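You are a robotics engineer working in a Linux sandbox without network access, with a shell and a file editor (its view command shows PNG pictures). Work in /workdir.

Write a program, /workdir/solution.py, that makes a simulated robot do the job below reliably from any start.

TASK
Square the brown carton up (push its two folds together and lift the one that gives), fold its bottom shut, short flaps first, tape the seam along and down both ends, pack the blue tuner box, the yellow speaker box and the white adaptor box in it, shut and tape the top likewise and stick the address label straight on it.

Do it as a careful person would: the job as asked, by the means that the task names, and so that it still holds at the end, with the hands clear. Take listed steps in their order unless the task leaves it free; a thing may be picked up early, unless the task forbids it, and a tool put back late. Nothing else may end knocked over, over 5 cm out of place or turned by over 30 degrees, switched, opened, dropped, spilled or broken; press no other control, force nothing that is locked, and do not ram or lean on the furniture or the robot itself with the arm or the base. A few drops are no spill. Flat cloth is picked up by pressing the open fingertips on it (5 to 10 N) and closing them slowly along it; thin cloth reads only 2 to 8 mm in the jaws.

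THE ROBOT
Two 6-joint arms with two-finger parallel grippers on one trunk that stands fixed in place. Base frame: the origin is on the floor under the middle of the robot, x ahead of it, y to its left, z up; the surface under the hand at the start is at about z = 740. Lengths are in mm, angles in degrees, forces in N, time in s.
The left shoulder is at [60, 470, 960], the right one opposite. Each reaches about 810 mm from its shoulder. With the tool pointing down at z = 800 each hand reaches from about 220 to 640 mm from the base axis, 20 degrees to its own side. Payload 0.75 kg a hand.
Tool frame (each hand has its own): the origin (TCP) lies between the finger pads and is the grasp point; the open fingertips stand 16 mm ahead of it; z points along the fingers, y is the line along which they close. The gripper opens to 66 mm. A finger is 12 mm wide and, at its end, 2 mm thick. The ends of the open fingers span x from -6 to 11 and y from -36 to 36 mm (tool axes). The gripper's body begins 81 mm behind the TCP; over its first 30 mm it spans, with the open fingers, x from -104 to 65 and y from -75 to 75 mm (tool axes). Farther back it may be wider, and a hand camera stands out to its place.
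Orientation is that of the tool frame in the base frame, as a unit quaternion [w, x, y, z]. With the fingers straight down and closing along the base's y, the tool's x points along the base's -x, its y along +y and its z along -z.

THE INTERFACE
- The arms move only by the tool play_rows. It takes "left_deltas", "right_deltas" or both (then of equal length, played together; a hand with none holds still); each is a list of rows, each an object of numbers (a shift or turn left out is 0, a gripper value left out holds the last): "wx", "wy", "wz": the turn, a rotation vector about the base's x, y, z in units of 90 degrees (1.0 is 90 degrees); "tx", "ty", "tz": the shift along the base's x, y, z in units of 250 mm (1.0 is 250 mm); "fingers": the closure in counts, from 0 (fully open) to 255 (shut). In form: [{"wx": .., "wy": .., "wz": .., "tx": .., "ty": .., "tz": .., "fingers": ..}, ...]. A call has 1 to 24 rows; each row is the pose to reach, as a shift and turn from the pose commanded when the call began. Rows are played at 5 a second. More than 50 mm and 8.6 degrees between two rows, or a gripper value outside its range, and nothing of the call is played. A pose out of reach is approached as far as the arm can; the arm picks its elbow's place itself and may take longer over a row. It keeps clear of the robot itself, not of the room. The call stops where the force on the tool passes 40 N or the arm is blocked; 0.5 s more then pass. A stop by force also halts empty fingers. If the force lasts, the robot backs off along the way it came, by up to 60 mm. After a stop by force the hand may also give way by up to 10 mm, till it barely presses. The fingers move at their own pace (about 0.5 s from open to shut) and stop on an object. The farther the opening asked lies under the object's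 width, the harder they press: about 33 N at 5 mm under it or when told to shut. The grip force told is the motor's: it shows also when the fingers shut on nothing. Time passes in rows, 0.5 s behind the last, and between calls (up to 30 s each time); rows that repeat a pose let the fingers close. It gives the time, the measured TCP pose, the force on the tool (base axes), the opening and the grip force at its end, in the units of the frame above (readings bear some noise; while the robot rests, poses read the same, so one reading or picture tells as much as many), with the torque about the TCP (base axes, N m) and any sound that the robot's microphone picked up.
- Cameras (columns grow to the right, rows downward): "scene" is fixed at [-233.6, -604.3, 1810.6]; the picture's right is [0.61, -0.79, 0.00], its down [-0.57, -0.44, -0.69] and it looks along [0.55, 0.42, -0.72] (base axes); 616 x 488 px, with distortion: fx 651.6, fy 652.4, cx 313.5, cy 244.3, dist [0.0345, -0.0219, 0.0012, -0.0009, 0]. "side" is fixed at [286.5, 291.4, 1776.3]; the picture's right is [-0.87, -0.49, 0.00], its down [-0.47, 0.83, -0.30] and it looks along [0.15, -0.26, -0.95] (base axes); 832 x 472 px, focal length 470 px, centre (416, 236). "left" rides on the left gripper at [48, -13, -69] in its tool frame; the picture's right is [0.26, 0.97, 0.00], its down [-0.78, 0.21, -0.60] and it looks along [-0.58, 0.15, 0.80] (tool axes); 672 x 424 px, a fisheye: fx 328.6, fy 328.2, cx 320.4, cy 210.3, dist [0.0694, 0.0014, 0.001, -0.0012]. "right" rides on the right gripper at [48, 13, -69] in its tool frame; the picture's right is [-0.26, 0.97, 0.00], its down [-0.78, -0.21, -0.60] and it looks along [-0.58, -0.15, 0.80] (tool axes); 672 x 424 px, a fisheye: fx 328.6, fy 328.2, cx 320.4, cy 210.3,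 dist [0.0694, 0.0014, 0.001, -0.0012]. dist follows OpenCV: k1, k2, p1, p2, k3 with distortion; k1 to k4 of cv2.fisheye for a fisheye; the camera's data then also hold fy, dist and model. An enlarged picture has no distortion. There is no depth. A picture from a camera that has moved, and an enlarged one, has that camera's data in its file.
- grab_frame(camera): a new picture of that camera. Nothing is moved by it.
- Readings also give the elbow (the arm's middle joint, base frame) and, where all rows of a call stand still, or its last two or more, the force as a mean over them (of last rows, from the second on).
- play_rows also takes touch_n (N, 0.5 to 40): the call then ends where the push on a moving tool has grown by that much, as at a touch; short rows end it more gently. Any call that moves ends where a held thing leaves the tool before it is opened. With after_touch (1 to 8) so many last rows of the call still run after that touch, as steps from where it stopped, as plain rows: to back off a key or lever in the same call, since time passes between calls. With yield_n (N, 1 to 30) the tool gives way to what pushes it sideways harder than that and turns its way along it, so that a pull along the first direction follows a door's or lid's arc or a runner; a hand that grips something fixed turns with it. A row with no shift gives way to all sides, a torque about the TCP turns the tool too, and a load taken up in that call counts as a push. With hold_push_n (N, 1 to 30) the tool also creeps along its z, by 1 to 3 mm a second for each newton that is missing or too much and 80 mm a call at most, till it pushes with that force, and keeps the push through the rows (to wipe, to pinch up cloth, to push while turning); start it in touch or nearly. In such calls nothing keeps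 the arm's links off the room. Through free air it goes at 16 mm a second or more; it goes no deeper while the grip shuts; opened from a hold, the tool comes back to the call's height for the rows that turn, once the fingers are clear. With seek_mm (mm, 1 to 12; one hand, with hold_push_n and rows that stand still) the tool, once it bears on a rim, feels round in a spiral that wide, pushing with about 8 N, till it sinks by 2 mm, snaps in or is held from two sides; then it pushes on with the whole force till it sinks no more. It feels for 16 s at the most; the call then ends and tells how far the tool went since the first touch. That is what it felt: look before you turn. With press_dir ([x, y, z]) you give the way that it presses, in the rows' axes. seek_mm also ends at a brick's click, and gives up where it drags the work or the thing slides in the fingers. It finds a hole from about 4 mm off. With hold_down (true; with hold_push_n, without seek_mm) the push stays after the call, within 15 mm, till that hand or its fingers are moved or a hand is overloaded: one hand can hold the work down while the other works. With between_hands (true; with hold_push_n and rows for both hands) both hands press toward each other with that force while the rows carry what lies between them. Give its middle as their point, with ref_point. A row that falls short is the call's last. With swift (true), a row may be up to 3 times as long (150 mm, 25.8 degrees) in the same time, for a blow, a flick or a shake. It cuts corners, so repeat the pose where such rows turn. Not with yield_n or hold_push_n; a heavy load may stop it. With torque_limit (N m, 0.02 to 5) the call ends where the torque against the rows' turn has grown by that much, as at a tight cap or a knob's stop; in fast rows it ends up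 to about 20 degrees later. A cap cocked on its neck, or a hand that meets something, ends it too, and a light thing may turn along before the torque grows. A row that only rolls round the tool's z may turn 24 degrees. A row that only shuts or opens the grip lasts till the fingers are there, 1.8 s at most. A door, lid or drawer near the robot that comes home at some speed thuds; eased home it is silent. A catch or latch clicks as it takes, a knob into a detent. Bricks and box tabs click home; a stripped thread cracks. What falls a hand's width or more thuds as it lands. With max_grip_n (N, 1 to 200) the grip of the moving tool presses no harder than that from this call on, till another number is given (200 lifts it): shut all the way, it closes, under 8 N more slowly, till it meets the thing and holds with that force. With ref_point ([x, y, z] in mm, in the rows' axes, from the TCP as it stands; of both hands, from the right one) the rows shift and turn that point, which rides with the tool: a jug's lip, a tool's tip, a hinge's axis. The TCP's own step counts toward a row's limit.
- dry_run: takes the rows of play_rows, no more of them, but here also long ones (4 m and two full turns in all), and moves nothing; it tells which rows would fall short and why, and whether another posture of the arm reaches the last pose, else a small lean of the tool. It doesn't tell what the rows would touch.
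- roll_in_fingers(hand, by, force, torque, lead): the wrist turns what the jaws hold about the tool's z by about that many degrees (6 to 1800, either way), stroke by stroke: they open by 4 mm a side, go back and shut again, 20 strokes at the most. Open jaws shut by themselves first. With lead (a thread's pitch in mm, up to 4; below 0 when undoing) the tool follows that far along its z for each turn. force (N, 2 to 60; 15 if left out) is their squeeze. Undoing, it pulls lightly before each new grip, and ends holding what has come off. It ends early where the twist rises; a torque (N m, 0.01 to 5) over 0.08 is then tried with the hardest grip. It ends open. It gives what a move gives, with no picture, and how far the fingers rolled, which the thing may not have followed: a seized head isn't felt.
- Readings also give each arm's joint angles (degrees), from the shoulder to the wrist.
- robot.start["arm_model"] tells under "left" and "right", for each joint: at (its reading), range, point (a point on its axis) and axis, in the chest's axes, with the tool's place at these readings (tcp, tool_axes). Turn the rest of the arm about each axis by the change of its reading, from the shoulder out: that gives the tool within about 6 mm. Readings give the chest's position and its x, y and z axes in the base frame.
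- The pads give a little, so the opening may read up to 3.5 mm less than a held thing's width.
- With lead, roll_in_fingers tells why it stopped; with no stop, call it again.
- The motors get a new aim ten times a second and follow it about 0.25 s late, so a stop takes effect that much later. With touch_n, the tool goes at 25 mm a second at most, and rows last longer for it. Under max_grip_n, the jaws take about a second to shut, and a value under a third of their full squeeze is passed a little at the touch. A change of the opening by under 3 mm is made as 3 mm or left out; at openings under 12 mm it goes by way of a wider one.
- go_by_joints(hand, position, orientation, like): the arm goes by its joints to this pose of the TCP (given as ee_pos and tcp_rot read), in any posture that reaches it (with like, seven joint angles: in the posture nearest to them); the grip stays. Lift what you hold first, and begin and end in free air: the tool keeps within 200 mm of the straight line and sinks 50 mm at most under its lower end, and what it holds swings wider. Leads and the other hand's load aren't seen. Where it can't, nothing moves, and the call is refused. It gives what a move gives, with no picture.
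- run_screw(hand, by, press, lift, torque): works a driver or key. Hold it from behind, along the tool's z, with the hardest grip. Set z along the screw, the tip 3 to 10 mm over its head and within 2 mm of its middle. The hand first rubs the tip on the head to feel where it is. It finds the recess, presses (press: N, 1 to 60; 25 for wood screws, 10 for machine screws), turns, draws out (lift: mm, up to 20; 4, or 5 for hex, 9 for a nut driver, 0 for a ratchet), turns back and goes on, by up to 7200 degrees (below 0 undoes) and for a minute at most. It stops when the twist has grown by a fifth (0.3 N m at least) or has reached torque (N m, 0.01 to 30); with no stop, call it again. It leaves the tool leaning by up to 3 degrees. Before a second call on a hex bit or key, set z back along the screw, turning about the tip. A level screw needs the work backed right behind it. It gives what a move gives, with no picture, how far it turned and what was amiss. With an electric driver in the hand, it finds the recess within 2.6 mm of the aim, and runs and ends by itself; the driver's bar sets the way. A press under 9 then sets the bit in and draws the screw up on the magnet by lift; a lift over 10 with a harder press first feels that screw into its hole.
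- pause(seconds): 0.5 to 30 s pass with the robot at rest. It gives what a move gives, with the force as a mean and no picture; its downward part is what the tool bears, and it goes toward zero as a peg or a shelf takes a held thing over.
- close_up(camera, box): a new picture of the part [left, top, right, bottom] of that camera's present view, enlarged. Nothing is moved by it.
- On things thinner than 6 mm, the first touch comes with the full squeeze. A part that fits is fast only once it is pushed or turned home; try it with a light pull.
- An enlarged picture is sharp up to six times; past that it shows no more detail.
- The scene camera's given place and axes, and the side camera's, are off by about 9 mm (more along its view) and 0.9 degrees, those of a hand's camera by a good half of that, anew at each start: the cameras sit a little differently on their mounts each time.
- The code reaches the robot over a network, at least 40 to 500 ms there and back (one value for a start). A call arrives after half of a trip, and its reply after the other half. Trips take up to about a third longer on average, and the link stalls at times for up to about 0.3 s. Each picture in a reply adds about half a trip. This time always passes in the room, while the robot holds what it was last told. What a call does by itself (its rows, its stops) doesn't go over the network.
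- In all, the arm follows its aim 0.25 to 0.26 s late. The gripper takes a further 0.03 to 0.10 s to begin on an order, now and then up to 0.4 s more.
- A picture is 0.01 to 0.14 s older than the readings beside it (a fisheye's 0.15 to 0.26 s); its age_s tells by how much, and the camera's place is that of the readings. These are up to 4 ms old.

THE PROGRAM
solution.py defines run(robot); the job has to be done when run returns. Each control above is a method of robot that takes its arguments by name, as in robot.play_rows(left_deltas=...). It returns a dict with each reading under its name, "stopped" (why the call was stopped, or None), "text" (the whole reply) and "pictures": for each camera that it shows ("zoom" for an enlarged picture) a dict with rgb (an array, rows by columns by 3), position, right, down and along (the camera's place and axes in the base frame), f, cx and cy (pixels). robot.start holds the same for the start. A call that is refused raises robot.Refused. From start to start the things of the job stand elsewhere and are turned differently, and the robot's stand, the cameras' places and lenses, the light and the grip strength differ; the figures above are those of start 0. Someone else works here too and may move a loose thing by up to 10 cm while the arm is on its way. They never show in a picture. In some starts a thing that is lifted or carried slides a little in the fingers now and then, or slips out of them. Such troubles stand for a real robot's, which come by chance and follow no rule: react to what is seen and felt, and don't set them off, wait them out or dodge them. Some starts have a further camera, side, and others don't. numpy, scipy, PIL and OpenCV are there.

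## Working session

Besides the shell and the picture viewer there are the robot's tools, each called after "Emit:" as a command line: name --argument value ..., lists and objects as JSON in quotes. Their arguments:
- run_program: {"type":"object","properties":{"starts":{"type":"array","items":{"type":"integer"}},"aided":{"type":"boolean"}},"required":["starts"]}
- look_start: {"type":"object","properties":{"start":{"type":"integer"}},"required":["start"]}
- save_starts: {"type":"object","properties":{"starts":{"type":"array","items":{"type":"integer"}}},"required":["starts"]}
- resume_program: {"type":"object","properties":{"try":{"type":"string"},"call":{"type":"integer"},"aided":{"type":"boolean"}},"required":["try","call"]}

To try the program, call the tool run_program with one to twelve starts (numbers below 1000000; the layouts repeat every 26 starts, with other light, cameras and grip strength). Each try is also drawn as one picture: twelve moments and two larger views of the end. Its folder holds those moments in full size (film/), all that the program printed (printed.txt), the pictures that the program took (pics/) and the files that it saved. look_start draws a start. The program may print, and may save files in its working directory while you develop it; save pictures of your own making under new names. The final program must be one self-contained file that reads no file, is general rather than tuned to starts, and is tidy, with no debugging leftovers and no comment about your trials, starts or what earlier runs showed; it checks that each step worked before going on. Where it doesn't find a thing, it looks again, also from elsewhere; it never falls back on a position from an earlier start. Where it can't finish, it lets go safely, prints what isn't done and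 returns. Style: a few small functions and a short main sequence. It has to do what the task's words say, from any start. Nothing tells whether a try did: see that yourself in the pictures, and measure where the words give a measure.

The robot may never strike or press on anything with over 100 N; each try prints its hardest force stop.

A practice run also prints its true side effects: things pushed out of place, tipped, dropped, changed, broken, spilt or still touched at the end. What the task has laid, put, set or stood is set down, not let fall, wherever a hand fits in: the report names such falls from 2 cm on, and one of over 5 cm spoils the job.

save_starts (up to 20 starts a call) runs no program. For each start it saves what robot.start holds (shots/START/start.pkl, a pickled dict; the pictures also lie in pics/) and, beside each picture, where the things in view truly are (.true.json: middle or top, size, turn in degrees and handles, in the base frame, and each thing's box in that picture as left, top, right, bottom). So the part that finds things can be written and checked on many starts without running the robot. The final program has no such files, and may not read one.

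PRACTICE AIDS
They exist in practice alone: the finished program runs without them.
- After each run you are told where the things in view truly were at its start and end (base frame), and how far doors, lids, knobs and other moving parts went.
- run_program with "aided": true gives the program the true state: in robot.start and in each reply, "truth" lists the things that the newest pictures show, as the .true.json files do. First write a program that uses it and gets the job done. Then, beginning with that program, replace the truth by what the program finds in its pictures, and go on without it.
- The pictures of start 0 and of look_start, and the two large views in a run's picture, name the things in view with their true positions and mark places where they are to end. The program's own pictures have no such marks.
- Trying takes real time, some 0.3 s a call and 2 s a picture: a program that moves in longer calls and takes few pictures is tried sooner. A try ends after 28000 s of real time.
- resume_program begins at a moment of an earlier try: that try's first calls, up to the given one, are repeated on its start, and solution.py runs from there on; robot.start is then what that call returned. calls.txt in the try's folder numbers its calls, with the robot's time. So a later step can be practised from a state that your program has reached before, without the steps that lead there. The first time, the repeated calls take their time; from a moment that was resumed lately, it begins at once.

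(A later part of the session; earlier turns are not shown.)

```bash
cd /workdir && cat t/hook.py t/build.py
```

```text
# ================================================================ development hook
import glob, os, pickle, traceback, time
np.set_printoptions(precision=1, suppress=True, linewidth=250)
FIRST, LAST, GUN_TRUTH, PEEK, SAVE = 0, 99, True, True, True
G = globals()


def say(*a):
    with open('log.txt', 'a') as f:
        print(*a, file=f)


def ints(v):
    return '[' + ' '.join('%d' % round(x) for x in v) + ']'


def where():
    names = [f.name for f in traceback.extract_stack() if f.filename == where.__code__.co_filename and f.lineno < where.__code__.co_firstlineno - 20]
    return '/'.join([n for n in names if n not in ('move', 'call', 'run', '<genexpr>', '<listcomp>', 'attempt', 'find', 'look_at')][-2:])


class Spy:
    def __init__(self, robot):
        self.robot, self.Refused, self.start, self.calls, self.truth, self.time = robot, robot.Refused, robot.start, 0, {}, 0

    def __getattr__(self, name):
        def f(**kw):
            self.calls += 1
            r = getattr(self.robot, name)(**kw)
            self.time = r.get('time', self.time)
            if r.get('pictures'):
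                self.truth.update({t['name']: t for t in r.get('truth', [])})
            else:
                self.truth, self.reply = {}, r
            return r
        return f


call0 = Bot.call
def call(bot, control, arms, **kw):
    n, goals, note = len(bot.heard), [(a.goal(), a.push) for a in arms], ''
    try:
        call0(bot, control, arms, **kw)
    except Trouble as e:
        note = 'STOP ' + str(e)[:90]
        raise
    finally:
        for a, (T, push) in zip(arms, goals):
            e = between(T, a.at())
            say('  #%d t%.0f %s %s%s tip%s e%s%s gap%.1f q%s%s %s %s' % (bot.robot.calls, bot.robot.time, where(), a.name[0], '' if control == 'play_rows' else ' ' + control,
                ints(put(a.at(), TIP * Z)), ints(e[:3]), ints(e[3:]), a.gap, ints(a.reading + a.offset), ' P' + ints(push) if np.any(push) else '', ','.join(h for h in bot.heard[n:] if h), note))
Bot.call = call


def carton_truth(bot):
    t, c = bot.robot.truth, bot.carton
    P = np.array([v['centre'] for n, v in t.items() if n.startswith('brown carton') and 'centre' in v and ('wall' in n or n == 'brown carton')] +
                 [v['pivot'] for n, v in t.items() if 'flap' in n])
    s = ' wall %s' % ([round(v['now'] if 'back' not in n else 180 - v['now']) for n, v in t.items() if 'wall' in n][:1])
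    for e in ('bottom', 'top'):
        s += ' ' + e[0] + ':' + ' '.join('%.0f' % t[k]['now'] if k in t else '-' for n in ('front', 'left', 'back', 'right') for k in ['brown carton %s %s flap' % (n, e)])
    if len(P) < 4:
        return s
    M = put(c.frame, [panel(i, c.angles[0])[:3, 3] * [1, 1, z] for i in range(4) for z in (1, 0, -1)])
    near = M[norm(P[:, None] - M, axis=2).argmin(1)]
    R = Rotation.align_vectors(P - P.mean(0), near - near.mean(0))[0]
    d = R.apply(c.place() - near.mean(0)) + P.mean(0) - c.place()
    return 'true-est %s rot %s res %.0f' % (ints(d), np.degrees(R.as_rotvec()), np.abs(R.apply(near - near.mean(0)) + P.mean(0) - P).max()) + s


def thing_truth(bot, thing):
    if thing.name == 'carton':
        return carton_truth(bot)
    for n, v in bot.robot.truth.items():
        if thing.name in n and 'feeder' not in n and 'centre' in v:
            return 'true-est %s yaw %.1f tilt %s' % (ints(v['centre'] - thing.place()), wrap(v['yaw'] + 90 * (thing.name == 'label') - yaw_of(thing.frame), 180), v['tilt'])
    return ''


def slim(view):
    return dict(arm=view.arm.name, lens=view.lens, frame=view.frame, rgb=view.rgb.round().astype(np.uint8), clear=view.clear > 0.5, cast=view.arm.cast, reading=view.reading)


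class Keeper(pickle.Pickler):
    def persistent_id(self, o):
        if isinstance(o, Spy):
            return 'robot'
        if callable(o) and G.get(getattr(o, '__name__', '')) is o and getattr(o, '__module__', '') == Spy.__module__:
            return o.__name__


def keep(name, what):
    with open(name, 'wb') as f:
        Keeper(f).dump(what)


def fetch(name, robot=None):
    u = type('U', (pickle.Unpickler,), {'persistent_load': lambda s, n: robot if n == 'robot' else G[n]})
    return u(open(name, 'rb')).load()


locate0 = locate
def locate(thing, views, span, turns, cell, *a, **k):
    r = locate0(thing, views, span, turns, cell, *a, **k)
    SHARES.append('%.2f' % r[2])
    LOCATED[:] = views
    return r
SHARES, LOCATED = [], []

find0 = Bot.find
def find(bot, thing, arms, *a, **k):
    before, t = copy.deepcopy(thing), time.process_time()
    SHARES.clear()
    try:
        return find0(bot, thing, arms, *a, **k)
    finally:
        e = between(before.frame, thing.frame)
        say('FIND #%d %s %s at %s yaw %.1f moved %s%s %s found %s cpu %.1f | %s' % (bot.robot.calls, where(), thing.name, ints(thing.place()), yaw_of(thing.frame), ints(e[:3]), ints(e[3:]),
            ints(thing.angles), ' '.join(SHARES), time.process_time() - t, thing_truth(bot, thing)))
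        if SAVE and len(LOCATED) < 5:
            keep('find_%03d.pkl' % bot.robot.calls, dict(before=before, after=thing, views=[slim(v) for v in LOCATED], options=k, truth=bot.robot.truth, where=where()))
Bot.find = find


def gun_truth(bot):
    g = bot.robot.truth.get('red tape gun')
    if not g:
        return None
    I = inv(bot.right.at())
    c, k = put(I, g['centre']), put(I, g['handles'][0])
    turn = lambda x: rz(x[1]) @ ry(-x[0]) @ rx(180)
    x = least_squares(lambda x: put(turn(x), unit([93.5, 17, 0])) - unit(c - k), [0, 0]).x
    T = pose(c) @ turn(x)
    say('GUN #%d %s tcp in gun %s droop %.1f twist %.1f roller %s (est %s)' % (bot.robot.calls, where(), inv(T)[:3, 3], *x, (T @ ROLLER)[:3, 3], (bot.right.grasp @ ROLLER)[:3, 3]))
    return T


see_gun0 = see_gun_in_hand
def see_gun_in_hand(bot, *a, **k):
    before = bot.right.grasp
    see_gun0(bot, *a, **k)
    view = bot.look(bot.right)
    T = gun_truth(bot)
    if SAVE:
        keep('gun_%03d.pkl' % bot.robot.calls, dict(view=slim(view), before=before, true=T, mount=bot.right.mount, gap=bot.right.gap, where=where()))
    if GUN_TRUTH and T is not None:
        bot.right.grasp = T


def peek(bot, p=None, mm=280):
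    for cam in ('scene',):
        c = bot.cams[cam]
        v = np.array([c['right'], c['down'], c['along']]) @ ((bot.carton.place() if p is None else p) - c['position'])
        u, r = v[:2] / v[2] * c['f'] + [c['cx'], c['cy']], mm * c['f'] / v[2]
        h, w = c['shape'][:2]
        box = np.clip([u[0] - r, u[1] - .75 * r, u[0] + r, u[1] + .75 * r], 0, [w, h, w, h]).round().astype(int).tolist()
        try:
            rgb = bot.robot.close_up(camera=cam, box=box)['pictures']['zoom']['rgb']
            cv2.imwrite('peek_%03d.jpg' % bot.robot.calls, rgb[..., ::-1])
        except bot.robot.Refused:
            pass
    say('PEEK #%d %s %s' % (bot.robot.calls, where(), carton_truth(bot)))


def resumed(robot):
    s = robot.start
    if s['time'] < 1:
        return Bot(robot), 0
    mine = np.r_[s['time'] / 5, s['left_joint angles'], s['right_joint angles']]
    known = [(np.abs(mine - np.array(l.split()[2:], float)).sum(), -os.path.getmtime(f), os.path.dirname(f), l.split()[0]) for f in glob.glob('/workdir/runs/*/steps.txt') for l in open(f)]
    off, _, folder, i = min(known)
    bot, robot.calls = fetch('%s/step_%s.pkl' % (folder, i), robot)
    say('RESUMED', folder, i, 'off %.2f' % off)
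    return bot, int(i)


def run(robot):
    robot = Spy(robot)
    bot, first = resumed(robot)
    if not first:
        bot.cams = {n: dict({k: np.array(v) for k, v in p.items() if k != 'rgb'}, shape=p['rgb'].shape) for n, p in robot.start['pictures'].items()}
    for i, step in list(enumerate(STEPS))[first:LAST + 1]:
        say('== %d %s from call %d t %.0f' % (i, step.__name__, robot.calls, robot.time))
        try:
            G.get('attempt', lambda bot, step: step(bot))(bot, step)
        except Exception as e:
            say('FAILED', i, step.__name__, repr(e)[:200], '/'.join('%s:%d' % (f.name, f.lineno) for f in traceback.extract_tb(e.__traceback__)[1:]))
            print('failed in', step.__name__, repr(e)[:100])
            if hasattr(bot, 'carton'):
                peek(bot)
            return
        if PEEK:
            peek(bot)
        r = robot.pause(seconds=0.5)
        keep('step_%d.pkl' % (i + 1), (bot, robot.calls))
        with open('steps.txt', 'a') as f:
            print(i + 1, robot.calls, r['time'] / 5, *r['left_joint angles'], *r['right_joint angles'], file=f)
    say('DONE t %.0f' % robot.time)
#!/usr/bin/env python3
"""build.py [dev] [NAME=VALUE ...] -> /workdir/solution.py (with dev: plus t/hook.py and these settings)"""
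import sys, glob, re
text=''
for f in sorted(glob.glob('/workdir/p/[a-z]_*.py')):
    text+=re.sub(r'^from [a-z]_\w+ import \*\n','',open(f).read(),flags=re.M)
args=sys.argv[1:]
if args and args[0]=='dev':
    text+='\n\n'+open('/workdir/t/hook.py').read()+'\n'+'\n'.join(args[1:])+'\n'
open('/workdir/solution.py','w').write(text)
print(len(text.splitlines()),'lines')
```

```bash
cd /workdir && for s in 7 0; do echo "=== $s"; grep -v travel runs/057_start$s/log.txt | cut -c1-190; done
```

```text
=== 7
== 0 survey from call 0 t 0
  #1 t3 survey l tip[243 305 1047] e[1 0 -3][0 0 0] gap66.0 q[19 -32 123 27 80 -6]  
  #1 t3 survey r tip[242 -305 1046] e[0 0 -4][0 0 0] gap66.0 q[19 -32 123 27 80 -6]  
  #4 t8 survey l tip[249 318 972] e[0 1 0][0 0 0] gap66.0 q[60 -29 135 -26 67 -18]  
  #4 t8 survey r tip[248 -318 973] e[-1 -1 2][0 0 0] gap66.0 q[61 -29 135 -26 68 -17]  
  #5 t12 survey l tip[209 203 998] e[-3 2 -1][1 0 0] gap66.0 q[95 -26 145 -69 58 -26]  
  #5 t12 survey r tip[213 -201 999] e[0 0 1][0 0 0] gap66.0 q[94 -26 145 -69 57 -27]  
  #8 t17 survey l tip[207 165 948] e[1 0 1][0 0 0] gap66.0 q[83 -16 136 -47 44 34]  
  #8 t17 survey r tip[206 -165 946] e[0 -1 -1][0 0 0] gap66.0 q[84 -16 136 -48 44 36]  
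  #9 t21 survey l tip[217 114 929] e[1 0 1][0 0 0] gap66.0 q[74 -7 128 -26 32 87]  
  #9 t21 survey r tip[217 -114 928] e[0 1 0][0 0 0] gap66.0 q[74 -7 128 -27 32 88]  
  #12 t25 survey l tip[329 123 984] e[0 0 1][0 0 0] gap66.0 q[45 7 95 16 66 8]  
  #12 t25 survey r tip[330 -124 984] e[0 0 1][0 0 0] gap66.0 q[45 7 95 16 66 8]  
  #15 t32 survey l tip[509 256 959] e[2 -1 2][0 0 0] gap66.0 q[1 42 76 73 98 68]  
  #15 t32 survey r tip[507 -256 958] e[0 1 1][0 0 0] gap66.0 q[1 42 77 73 98 67]  
  #18 t37 survey l tip[342 277 924] e[1 0 -1][0 0 0] gap66.0 q[-1 3 143 85 66 -20]  
  #18 t37 survey r tip[342 -277 924] e[0 0 -1][0 0 0] gap66.0 q[-1 3 143 85 66 -20]  
FIND #20 survey/take_stock order board at [446 315 748] yaw -89.9 moved [13 -56 0][0 0 -90] [] found 0.34 0.49 0.73 cpu 3.0 | true-est [-4 2 -4] yaw 0.9 tilt 0
FIND #20 survey/take_stock blue tuner box at [556 316 768] yaw -86.2 moved [109 1 0][0 0 4] [] found 0.00 0.75 cpu 0.8 | true-est [-9 2 0] yaw 0.2 tilt 0
FIND #20 survey/take_stock yellow speaker box at [458 316 766] yaw -89.8 moved [12 1 0][0 0 0] [] found 0.81 cpu 0.3 | true-est [-6 1 0] yaw 0.8 tilt 0
FIND #20 survey/take_stock white adaptor box at [357 316 772] yaw -92.9 moved [-89 0 0][0 0 -3] [] found 0.08 0.76 cpu 0.9 | true-est [-5 0 0] yaw 0.9 tilt 0
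FIND #20 survey/take_stock label at [515 -362 823] yaw -5.9 moved [22 -43 0][0 0 -6] [] found 0.90 cpu 0.4 | true-est [-2 8 0] yaw 0.9 tilt 0
FIND #20 survey/take_stock tape gun at [423 -479 777] yaw -2.5 moved [5 2 0][0 0 3] [] found 0.36 0.38 0.38 cpu 2.7 | true-est [-2 6 0] yaw -2.5 tilt 0
PEEK #21  true-est [3 3 1] rot [ 0.  -0.3  0.5] res 1 wall [2] b:- 0 0 -0 t:- - - -
== 1 pop from call 22 t 57
  #25 t70 pop/drag_flat l tip[384 145 749] e[-5 3 0][1 1 0] gap0.0 q[45 33 104 0 32 0] P[0 0 -9]  
  #25 t70 pop/drag_flat r tip[385 -172 753] e[-3 -4 -1][0 0 0] gap0.0 q[42 30 109 1 30 -4] P[0 0 -9]  
  #26 t73 pop/drag_flat l tip[472 127 748] e[-1 4 -1][0 0 0] gap0.0 q[39 44 82 2 43 -10] P[2 0 -9]  
  #26 t73 pop/drag_flat r tip[456 -190 753] e[-2 -3 -1][0 0 0] gap0.0 q[34 35 98 3 35 -10] P[2 0 -9]  
  #27 t75 pop/drag_flat l tip[474 125 789] e[1 2 0][0 0 0] gap0.0 q[39 39 81 2 47 -10]  
  #27 t75 pop/drag_flat r tip[459 -189 793] e[1 -2 -1][0 0 0] gap0.0 q[34 31 96 2 41 -9]  
FIND #31 drag_flat/see_carton carton at [468 -36 747] yaw -3.4 moved [3 1 0][0 0 -1] [2 0 0 0 0 0] found 0.98 cpu 0.4 | true-est [3 3 0] rot [-0.   0.   0.6] res 0 wall [2] b:0 0 0 -0 t:- - 
  #35 t95 pop/press_folds l tip[448 190 740] e[-1 3 -1][0 0 0] gap0.0 q[27 39 97 30 40 91] P[0 0 -7]  
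  #35 t95 pop/press_folds r tip[421 -234 749] e[-3 0 -3][0 0 0] gap29.9 q[30 32 104 10 40 25] P[0 0 -4]  
  #36 t97 pop/press_folds l tip[447 177 740] e[-2 -1 -1][0 0 -1] gap0.0 q[29 39 96 30 40 92] P[-1 -10 -7]  
  #36 t97 pop/press_folds r tip[420 -221 751] e[-4 4 -1][0 0 1] gap31.2 q[32 33 103 10 41 27] P[1 10 -4]  
  #37 t99 press_folds/squeeze l tip[447 177 740] e[-1 -1 -1][0 0 -1] gap0.0 q[29 39 96 30 40 92] P[-1 -12 -7]  
  #37 t99 press_folds/squeeze r tip[421 -221 751] e[-3 3 -1][0 0 1] gap31.6 q[32 33 102 9 41 27] P[1 12 0]  
  #38 t100 press_folds/squeeze l tip[446 176 739] e[-2 -2 -2][0 0 -1] gap0.0 q[29 39 96 30 40 92] P[-1 -12 -7]  
  #38 t100 press_folds/squeeze r tip[421 -220 769] e[-3 4 -1][0 0 1] gap31.6 q[32 31 102 9 43 27] P[1 12 0]  
  #39 t103 press_folds/squeeze l tip[447 175 740] e[-2 -2 -1][0 0 -1] gap0.0 q[29 39 96 30 40 93] P[-1 -24 -7]  
  #39 t103 press_folds/squeeze r tip[422 -219 774] e[-2 5 2][-1 0 1] gap33.8 q[32 30 102 8 44 28] P[1 24 0]  
  #40 t105 press_folds/squeeze l tip[445 173 739] e[-3 -5 -2][0 0 -1] gap0.0 q[29 39 96 30 40 93] P[-1 -20 -7]  
  #40 t105 press_folds/squeeze r tip[422 -216 799] e[-3 8 2][0 0 1] gap32.2 q[32 27 102 8 47 29] P[1 20 0]  
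  #41 t108 press_folds/squeeze l tip[443 169 739] e[-5 -9 -2][0 0 -1] gap0.0 q[30 39 95 30 40 93] P[-1 -12 -7]  
  #41 t108 press_folds/squeeze r tip[421 -215 825] e[-4 9 2][0 0 1] gap30.6 q[30 23 103 14 48 24] P[1 12 0]  
  #42 t110 press_folds/squeeze l tip[445 170 740] e[-4 -7 -1][0 0 -1] gap0.0 q[30 39 95 31 40 92] P[-1 -10 -7]  
  #42 t110 press_folds/squeeze r tip[424 -227 756] e[-1 -3 1][0 0 1] gap32.0 q[31 32 103 9 41 27] P[1 10 0]  
  #43 t113 pop/press_folds l tip[446 189 779] e[-3 1 -2][0 0 0] gap0.0 q[27 34 97 28 44 95]  
  #43 t113 pop/press_folds r tip[424 -233 792] e[0 1 0][0 0 0] gap29.8 q[30 27 104 9 46 27]  
FIND #48 pop/see_carton carton at [467 -38 750] yaw -2.7 moved [0 -2 3][0 0 1] [4 0 0 0 0 0] found 0.95 cpu 0.4 | true-est [3 3 0] rot [-0.2  0.1  0.6] res 0 wall [4] b:0 0 0 -0 t:- - 0 -0
  #52 t137 pop/press_folds l tip[442 188 740] e[-4 3 -1][1 1 0] gap0.0 q[28 38 98 30 40 93] P[0 0 -7]  
  #52 t137 pop/press_folds r tip[422 -237 750] e[-3 0 -2][0 0 0] gap29.9 q[29 32 104 10 40 24] P[0 0 -4]  
  #53 t139 pop/press_folds l tip[444 176 739] e[-1 0 -2][0 0 -1] gap0.0 q[29 39 96 30 39 93] P[0 -10 -7]  
  #53 t139 pop/press_folds r tip[421 -222 751] e[-5 5 -1][0 0 1] gap31.2 q[31 33 103 10 41 26] P[0 10 -4]  
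  #54 t140 press_folds/squeeze l tip[445 175 740] e[-1 -1 -1][0 0 -1] gap0.0 q[29 39 96 30 39 93] P[-1 -12 -7]  
  #54 t140 press_folds/squeeze r tip[422 -223 751] e[-5 4 -1][0 0 1] gap31.6 q[31 33 102 9 41 26] P[1 12 0]  
  #55 t142 press_folds/squeeze l tip[444 175 739] e[-1 -1 -2][0 0 -1] gap0.0 q[29 39 96 30 39 93] P[-1 -12 -7]  
  #55 t142 press_folds/squeeze r tip[423 -222 770] e[-3 5 0][0 0 1] gap31.6 q[31 30 102 9 43 26] P[1 12 0]  
  #56 t145 press_folds/squeeze l tip[445 173 739] e[-1 -2 -2][1 0 -1] gap0.0 q[30 39 96 30 39 94] P[-1 -29 -7]  
  #56 t145 press_folds/squeeze r tip[423 -220 775] e[-3 7 3][-1 0 2] gap34.1 q[32 30 102 8 44 27] P[1 29 0]  
  #57 t147 press_folds/squeeze l tip[443 171 739] e[-3 -5 -2][1 0 -1] gap0.0 q[30 39 96 30 39 94] P[-1 -25 -7]  
  #57 t147 press_folds/squeeze r tip[423 -217 802] e[-3 10 5][0 -1 2] gap32.9 q[32 27 101 8 47 27] P[1 25 0]  
  #58 t150 press_folds/squeeze l tip[437 160 740] e[-9 -16 -1][0 0 -2] gap0.0 q[31 39 96 31 39 93] P[-1 -12 -7]  
  #58 t150 press_folds/squeeze r tip[419 -214 826] e[-7 13 2][1 0 1] gap30.4 q[30 23 103 15 48 22] P[1 12 0]  
  #59 t152 open_out/arc l tip[440 163 740] e[-6 -12 -1][0 0 -1] gap0.0 q[31 39 96 31 39 94] P[0 -4 -4]  
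  #59 t152 open_out/arc r tip[423 -196 839] e[-5 6 1][0 0 1] gap30.4 q[30 22 102 20 48 20] P[0 4 0]  
  #60 t156 open_out/arc l tip[439 164 739] e[-6 -12 -2][0 0 -1] gap0.0 q[31 39 96 31 39 94] P[0 -4 -4]  
  #60 t156 open_out/arc r tip[429 -86 924] e[-4 5 1][0 0 1] gap30.4 q[32 21 97 54 47 1] P[0 4 0]  
  #61 t160 open_out/arc l tip[440 164 740] e[-5 -11 -1][0 0 -1] gap0.0 q[31 39 96 31 39 94] P[0 -1 -4]  
  #61 t160 open_out/arc r tip[428 -168 887] e[-1 0 0][0 0 0] gap30.4 q[28 19 102 35 49 10] P[0 1 0]  
  #62 t162 pop/open_out l tip[441 165 740] e[-5 -11 -1][0 0 -1] gap0.0 q[30 39 96 31 39 94] P[0 -1 -4]  
  #62 t162 pop/open_out r tip[424 -238 906] e[-1 1 -1][0 0 0] gap30.4 q[20 12 107 32 54 5]  
  #63 t165 pop/open_out l tip[447 183 831] e[1 -1 0][0 0 0] gap0.0 q[28 28 95 25 50 100]  
FIND #68 pop/see_carton carton at [466 -54 747] yaw -1.5 moved [-1 -7 -29][0 0 1] [2 0 0 0 0 0] found 0.97 cpu 0.4 | true-est [3 4 0] rot [0.  0.  0.6] res 0 wall [2] b:0 0 0 -0 t:- - 0 -0
  #71 t185 pop/drag_flat l tip[470 111 748] e[0 5 -1][1 0 0] gap0.0 q[41 45 79 1 44 -6] P[0 0 -9]  
  #71 t185 pop/drag_flat r tip[457 -206 753] e[-5 -2 -1][0 1 0] gap0.0 q[33 35 99 4 35 -14] P[0 0 -9]  
  #72 t187 pop/drag_flat l tip[472 125 748] e[-1 2 -1][0 0 0] gap0.0 q[39 44 82 2 43 -10] P[0 2 -9]  
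  #72 t187 pop/drag_flat r tip[456 -191 753] e[-1 -5 -1][-1 0 0] gap0.0 q[34 35 98 2 36 -10] P[0 2 -9]  
  #73 t189 pop/drag_flat l tip[474 124 789] e[1 1 0][0 0 0] gap0.0 q[39 39 81 2 48 -10]  
  #73 t189 pop/drag_flat r tip[455 -186 793] e[-2 1 -1][0 0 0] gap0.0 q[35 31 97 3 41 -9]  
FIND #77 drag_flat/see_carton carton at [467 -39 747] yaw -2.1 moved [2 -2 0][0 0 1] [2 0 0 0 0 0] found 0.96 cpu 0.4 | true-est [3 4 0] rot [0.  0.  0.6] res 0 wall [2] b:0 0 0 -0 t:- - 0 -
  #81 t209 pop/press_folds l tip[440 187 739] e[-3 3 -2][1 1 0] gap0.0 q[28 38 99 31 39 93] P[0 0 -7]  
  #81 t209 pop/press_folds r tip[425 -239 749] e[-3 -1 -3][0 0 0] gap29.6 q[29 32 104 10 40 23] P[0 0 -4]  
  #82 t211 pop/press_folds l tip[439 174 739] e[-4 -1 -2][1 0 -1] gap0.0 q[30 39 97 30 39 95] P[0 -10 -7]  
  #82 t211 pop/press_folds r tip[424 -225 751] e[-4 3 -1][0 0 1] gap31.2 q[31 33 102 10 41 25] P[0 10 -4]  
  #83 t212 press_folds/squeeze l tip[440 174 740] e[-3 -1 -1][1 0 -1] gap0.0 q[30 39 97 30 39 95] P[0 -12 -7]  
  #83 t212 press_folds/squeeze r tip[425 -224 751] e[-3 3 -1][0 0 1] gap31.5 q[31 33 102 10 42 25] P[0 12 0]  
  #84 t214 press_folds/squeeze l tip[439 173 740] e[-3 -2 -1][1 0 -1] gap0.0 q[30 39 97 30 39 95] P[0 -12 -7]  
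  #84 t214 press_folds/squeeze r tip[425 -224 770] e[-3 4 0][0 0 1] gap31.2 q[31 31 102 9 44 26] P[0 12 0]  
  #85 t217 press_folds/squeeze l tip[440 173 739] e[-3 -2 -1][1 0 -1] gap0.0 q[30 39 97 29 39 94] P[-1 -34 -7]  
  #85 t217 press_folds/squeeze r tip[426 -221 774] e[-2 7 2][-1 0 2] gap34.3 q[31 30 101 8 44 26] P[1 34 0]  
  #86 t219 press_folds/squeeze l tip[440 172 739] e[-3 -3 -2][1 0 -2] gap0.0 q[30 39 97 30 39 94] P[-1 -30 -7]  
  #86 t219 press_folds/squeeze r tip[426 -215 804] e[-3 12 7][0 -1 2] gap33.1 q[32 27 101 8 47 27] P[1 30 0]  
  #87 t222 press_folds/squeeze l tip[433 160 740] e[-10 -14 -1][0 0 -2] gap0.0 q[31 39 97 31 39 94] P[0 -12 -7]  
  #87 t222 press_folds/squeeze r tip[421 -214 825] e[-7 13 2][1 0 1] gap30.4 q[30 23 103 15 48 22] P[0 12 0]  
  #88 t224 open_out/arc l tip[439 167 740] e[-4 -8 -1][0 0 -1] gap0.0 q[30 39 97 31 39 94] P[0 -4 -4]  
  #88 t224 open_out/arc r tip[424 -196 838] e[-5 6 -1][0 0 1] gap30.4 q[30 23 101 20 49 19] P[0 4 0]  
  #89 t228 open_out/arc l tip[439 167 739] e[-4 -8 -2][0 0 -1] gap0.0 q[30 39 97 31 38 95] P[0 -4 -4]  
  #89 t228 open_out/arc r tip[429 -87 922] e[-4 4 0][0 0 0] gap30.4 q[32 22 96 54 47 1] P[0 4 0]  
  #90 t232 open_out/arc l tip[439 168 739] e[-4 -7 -2][0 0 -1] gap0.0 q[30 39 97 31 39 94] P[0 -1 -4]  
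  #90 t232 open_out/arc r tip[427 -167 887] e[-3 2 0][0 0 0] gap30.4 q[28 19 101 36 50 9] P[0 1 0]  
  #91 t234 pop/open_out l tip[440 169 739] e[-3 -6 -2][0 0 -1] gap0.0 q[30 39 97 31 39 94] P[0 -1 -4]  
  #91 t234 pop/open_out r tip[426 -239 906] e[-2 0 -1][0 0 0] gap30.4 q[20 12 107 33 55 4]  
  #92 t237 pop/open_out l tip[444 183 831] e[1 0 0][0 0 0] gap0.0 q[28 27 96 25 50 101]  
FIND #97 pop/see_carton carton at [466 -53 747] yaw -1.0 moved [-1 -6 -29][0 0 1] [2 0 0 0 0 0] found 0.98 cpu 0.4 | true-est [3 4 0] rot [-0.   0.   0.7] res 0 wall [2] b:0 0 0 -0 t:- - 0 0
FAILED 1 pop Trouble('the folds do not give') <lambda>:1605/pop:958
PEEK #98  true-est [3 4 0] rot [-0.  -0.   0.7] res 0 wall [2] b:0 0 0 -0 t:- - 0 0
=== 0
== 0 survey from call 0 t 0
  #1 t3 survey l tip[242 305 1050] e[0 0 0][0 0 0] gap66.1 q[19 -32 123 27 80 -6]  
  #1 t3 survey r tip[242 -306 1046] e[0 -1 -3][0 0 0] gap66.1 q[19 -32 123 27 80 -6]  
  #4 t7 survey l tip[250 318 969] e[1 0 -2][0 0 0] gap66.1 q[60 -28 136 -27 67 -17]  
  #4 t7 survey r tip[249 -316 972] e[-1 2 0][0 0 0] gap66.1 q[61 -28 135 -27 67 -17]  
  #5 t11 survey l tip[213 200 996] e[1 -1 -2][0 0 0] gap66.1 q[94 -26 145 -70 56 -26]  
  #5 t11 survey r tip[212 -198 999] e[-1 3 0][0 0 0] gap66.1 q[94 -25 144 -70 57 -26]  
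  #8 t15 survey l tip[206 167 946] e[0 2 -1][0 0 0] gap66.1 q[83 -16 136 -47 43 34]  
  #8 t15 survey r tip[206 -164 948] e[0 1 1][0 0 0] gap66.1 q[83 -16 136 -46 44 34]  
  #9 t18 survey l tip[216 116 927] e[0 1 -1][0 0 0] gap66.1 q[74 -7 128 -27 31 87]  
  #9 t18 survey r tip[216 -114 928] e[0 1 0][0 0 0] gap66.1 q[74 -7 128 -27 32 86]  
  #12 t22 survey l tip[330 124 983] e[1 1 -1][0 0 0] gap66.1 q[45 7 95 16 66 8]  
  #12 t22 survey r tip[329 -122 983] e[-1 1 0][0 0 0] gap66.1 q[45 7 95 16 65 8]  
  #15 t28 survey l tip[506 257 957] e[-1 0 0][0 0 0] gap66.1 q[1 42 77 73 98 67]  
  #15 t28 survey r tip[507 -258 958] e[0 -1 1][0 0 0] gap66.1 q[1 42 77 73 98 67]  
  #18 t32 survey l tip[340 279 925] e[-1 1 0][0 0 0] gap66.1 q[-1 3 143 85 66 -20]  
  #18 t32 survey r tip[342 -277 923] e[0 0 -2][0 0 0] gap66.1 q[-1 3 143 85 66 -20]  
FIND #20 survey/take_stock order board at [446 301 748] yaw 0.8 moved [-32 24 0][0 0 1] [] found 0.77 cpu 0.4 | true-est [-6 1 -4] yaw 0.2 tilt 0
FIND #20 survey/take_stock blue tuner box at [446 409 768] yaw 4.3 moved [0 108 0][0 0 3] [] found 0.00 0.55 0.56 cpu 1.5 | true-est [-8 -2 0] yaw 0.7 tilt 0
FIND #20 survey/take_stock yellow speaker box at [447 314 766] yaw 1.1 moved [1 13 0][0 0 0] [] found 0.65 0.65 0.65 cpu 1.5 | true-est [-7 -2 0] yaw -0.1 tilt 0
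FIND #20 survey/take_stock white adaptor box at [448 212 772] yaw -2.0 moved [2 -89 0][0 0 -3] [] found 0.10 0.86 cpu 0.9 | true-est [-6 0 0] yaw -0.0 tilt 0
FIND #20 survey/take_stock label at [522 -413 823] yaw 0.3 moved [-16 0 0][0 0 0] [] found 1.00 cpu 0.4 | true-est [0 11 0] yaw 0.7 tilt 0
FIND #20 survey/take_stock tape gun at [447 -533 777] yaw 5.1 moved [10 4 0][0 0 6] [] found 0.55 0.54 0.55 cpu 2.8 | true-est [-4 2 0] yaw -4.1 tilt 0
PEEK #21  true-est [0 2 0] rot [-0.1 -0.5  0.4] res 1 wall [2] b:-0 - 0 -0 t:- - 0 -0
== 1 pop from call 22 t 50
  #25 t62 pop/drag_flat l tip[428 51 749] e[-2 2 1][0 0 0] gap0.0 q[49 47 75 -2 47 6] P[0 0 -9]  
  #25 t62 pop/drag_flat r tip[433 -262 754] e[-5 -1 0][0 1 0] gap0.0 q[27 28 112 8 30 -26] P[0 0 -9]  
  #26 t64 pop/drag_flat l tip[464 60 750] e[0 0 1][0 0 0] gap0.0 q[45 50 69 0 49 0] P[2 1 -9]  
  #26 t64 pop/drag_flat r tip[464 -252 753] e[-1 -3 -1][0 1 0] gap0.0 q[27 32 104 7 34 -24] P[2 1 -9]  
  #27 t66 pop/drag_flat l tip[467 63 789] e[3 2 0][0 0 0] gap0.0 q[45 46 68 0 54 0]  
  #27 t66 pop/drag_flat r tip[466 -251 793] e[1 -1 -1][0 0 0] gap0.0 q[27 27 103 6 39 -23]  
FIND #31 drag_flat/see_carton carton at [469 -101 747] yaw 0.4 moved [4 -1 0][0 0 0] [2 0 0 0 0 0] found 0.92 cpu 0.4 | true-est [0 1 0] rot [-0.  -0.   0.3] res 1 wall [2] b:0 0 0 -0 t:- 0 
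  #35 t84 pop/press_folds l tip[432 123 740] e[-2 3 -1][0 1 0] gap0.0 q[36 41 92 28 38 105] P[0 0 -7]  
  #35 t84 pop/press_folds r tip[435 -303 750] e[-3 -2 -2][0 1 0] gap30.1 q[20 30 108 12 40 11] P[0 0 -4]  
  #36 t86 pop/press_folds l tip[434 113 741] e[-1 1 0][0 0 0] gap0.0 q[37 42 90 27 38 107] P[0 -10 -7]  
  #36 t86 pop/press_folds r tip[435 -290 751] e[-3 2 -1][0 0 0] gap31.1 q[22 31 107 11 40 13] P[0 10 -4]  
  #37 t87 press_folds/squeeze l tip[434 112 740] e[-1 1 -1][0 0 -1] gap0.0 q[37 42 90 27 39 107] P[0 -12 -7]  
  #37 t87 press_folds/squeeze r tip[436 -290 751] e[-2 2 -1][0 0 1] gap32.0 q[22 31 107 11 41 13] P[0 12 0]  
  #38 t89 press_folds/squeeze l tip[434 112 741] e[-1 1 0][0 0 -1] gap0.0 q[37 42 90 27 39 107] P[0 -12 -7]  
  #38 t89 press_folds/squeeze r tip[437 -290 769] e[-1 2 -1][0 0 1] gap31.7 q[22 28 107 10 43 14] P[0 12 0]  
  #39 t91 press_folds/squeeze l tip[434 112 741] e[-1 0 0][1 0 -1] gap0.0 q[37 42 90 26 39 107] P[0 -24 -7]  
  #39 t91 press_folds/squeeze r tip[437 -288 774] e[-1 4 2][0 0 1] gap33.3 q[22 28 106 10 44 14] P[0 24 0]  
  #40 t93 press_folds/squeeze l tip[433 108 741] e[-2 -3 0][0 0 -1] gap0.0 q[37 42 89 27 39 107] P[0 -20 -7]  
  #40 t93 press_folds/squeeze r tip[437 -285 801] e[-1 7 4][0 0 2] gap32.2 q[23 24 106 9 47 15] P[0 20 0]  
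  #41 t96 press_folds/squeeze l tip[431 105 741] e[-4 -6 0][0 0 -1] gap0.0 q[38 42 89 27 38 107] P[0 -12 -7]  
  #41 t96 press_folds/squeeze r tip[434 -282 824] e[-4 9 1][0 0 1] gap30.8 q[21 21 106 15 49 9] P[0 12 0]  
  #42 t97 open_out/arc l tip[432 107 740] e[-3 -5 -1][0 0 -1] gap0.0 q[37 42 89 27 39 107] P[0 -4 -4]  
  #42 t97 open_out/arc r tip[439 -270 841] e[1 -3 2][-1 -1 1] gap31.3 q[20 20 105 20 50 7] P[0 4 0]  
  #43 t102 open_out/arc l tip[434 108 741] e[-1 -3 0][0 0 -1] gap0.0 q[37 42 89 27 39 107] P[0 -4 -4]  
  #43 t102 open_out/arc r tip[437 -157 923] e[0 -1 1][0 0 0] gap30.2 q[23 18 101 53 54 -8] P[0 4 0]  
  #44 t105 open_out/arc l tip[434 108 741] e[-1 -4 0][0 0 -1] gap0.0 q[37 42 89 28 39 107] P[0 -1 -4]  
  #44 t105 open_out/arc r tip[436 -233 887] e[-1 0 0][0 0 0] gap29.9 q[19 17 105 36 54 -3] P[0 1 0]  
  #45 t107 pop/open_out l tip[434 107 741] e[-1 -4 0][0 0 -1] gap0.0 q[37 42 89 28 39 107] P[0 -1 -4]  
  #45 t107 pop/open_out r tip[436 -303 906] e[-2 0 -1][0 1 0] gap29.7 q[10 12 107 32 61 -6]  
  #46 t110 pop/open_out l tip[436 119 830] e[1 0 -1][0 0 0] gap0.0 q[36 31 90 23 48 113]  
FIND #51 pop/see_carton carton at [470 -102 773] yaw 0.7 moved [1 7 -3][0 0 0] [20 0 0 0 0 0] found 0.98 cpu 0.4 | true-est [0 0 0] rot [-0.  -0.1  0.3] res 0 wall [20] b:0 0 0 -0 t:- 0 0 -
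PEEK #52  true-est [0 0 0] rot [-0.  -0.1  0.3] res 0 wall [20] b:0 0 0 -0 t:- 0 0 -
== 2 stand_up from call 53 t 121
  #57 t134 stand_up r tip[326 -131 824] e[0 1 2][0 0 0] gap49.7 q[66 26 141 -143 56 96]  
  #58 t135 stand_up r tip[361 -109 807] e[0 0 3][0 0 0] gap49.7 q[62 32 133 -148 55 96]  
  #59 t137 stand_up/grip r tip[361 -109 806] e[1 0 2][-1 -1 0] gap3.1 q[62 33 133 -148 55 95]  
  #60 t141 stand_up r tip[380 -107 993] e[0 -1 -3][-1 0 0] gap2.3 q[54 -2 120 -54 16 -3]  
  #61 t145 stand_up r tip[447 -100 1010] e[-1 -1 -1][0 0 0] gap2.3 q[34 22 71 26 71 -61]  
  #62 t146 stand_up r tip[450 -100 991] e[1 0 4][0 0 0] gap2.3 q[34 23 74 27 67 -63]  
  #63 t149 stand_up/grip r tip[450 -100 991] e[2 -1 4][0 0 0] gap40.3 q[34 23 74 27 67 -63]  
  #64 t151 stand_up r tip[447 -126 1033] e[-1 1 -1][0 0 0] gap40.3 q[31 19 72 26 74 -63]  
FIND #68 stand_up/see_carton carton at [398 -109 877] yaw 1.2 moved [-7 -9 0][0 0 1] [30 -1 2 3 -1 0] found 0.90 cpu 0.4 | true-est [-1 1 -1] rot [ 0.  -0.   0.3] res 0 wall [29] b:0 0 1 -0 
PEEK #69  true-est [-1 1 -1] rot [ 0.  -0.   0.3] res 0 wall [29] b:0 0 1 -0 t:1 -1 - 1
== 3 shear from call 70 t 160
  #73 t172 shear l tip[353 42 1009] e[2 -2 19][-2 -2 0] gap45.5 q[46 11 90 30 52 124]  
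  #73 t172 shear r tip[450 -261 1010] e[5 1 20][2 -1 -2] gap45.5 q[12 8 95 38 71 91]  
  #74 t174 shear/grip l tip[354 41 1004] e[3 -2 14][-2 -1 0] gap2.5 q[46 12 90 30 52 124]  
  #74 t174 shear/grip r tip[446 -260 1002] e[1 2 12][2 -1 0] gap2.5 q[12 8 96 38 71 90]  
  #75 t178 shear l tip[324 -7 1004] e[1 1 8][-1 -1 0] gap2.3 q[53 16 84 26 52 132]  
  #75 t178 shear r tip[493 -126 1002] e[4 -4 7][0 -1 0] gap2.5 q[27 26 69 33 70 109]  
  #76 t182 shear l tip[317 58 1004] e[-1 -2 9][-1 -1 0] gap2.3 q[48 6 98 30 51 124]  
  #76 t182 shear r tip[490 -95 1002] e[-2 4 7][1 -1 0] gap2.3 q[30 29 65 32 70 113]  
  #77 t183 shear l tip[319 58 1004] e[1 -2 14][-2 -1 0] gap2.3 q[48 6 98 31 50 123]  
  #77 t183 shear r tip[493 -95 1002] e[0 4 13][2 -1 0] gap2.5 q[30 29 65 33 69 112]  
  #78 t186 shear/grip l tip[319 60 987] e[1 -1 -2][0 0 0] gap45.7 q[48 7 99 30 50 123]  
  #78 t186 shear/grip r tip[493 -95 1002] e[0 4 13][2 -1 0] gap46.3 q[30 29 65 33 69 112]  
  #79 t188 shear l tip[320 61 1047] e[2 0 -2][0 0 0] gap45.7 q[48 5 90 26 59 130]  
  #79 t188 shear r tip[492 -102 1050] e[0 -2 0][0 0 0] gap46.3 q[30 29 55 30 79 118]  
FIND #85 shear/see_carton carton at [405 -24 877] yaw 2.2 moved [0 -4 0][0 0 2] [82 -1 1 1 -2 0] found 0.83 cpu 0.6 | true-est [0 1 -1] rot [ 0.  -0.   0.2] res 0 wall [81] b:1 1 0 0 t:- -2 
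FAILED 3 shear Trouble('the carton is not square') <lambda>:1605/shear:1017/check:867
PEEK #86  true-est [0 1 -1] rot [ 0.  -0.   0.2] res 0 wall [81] b:1 1 0 0 t:- -2 - -1
```

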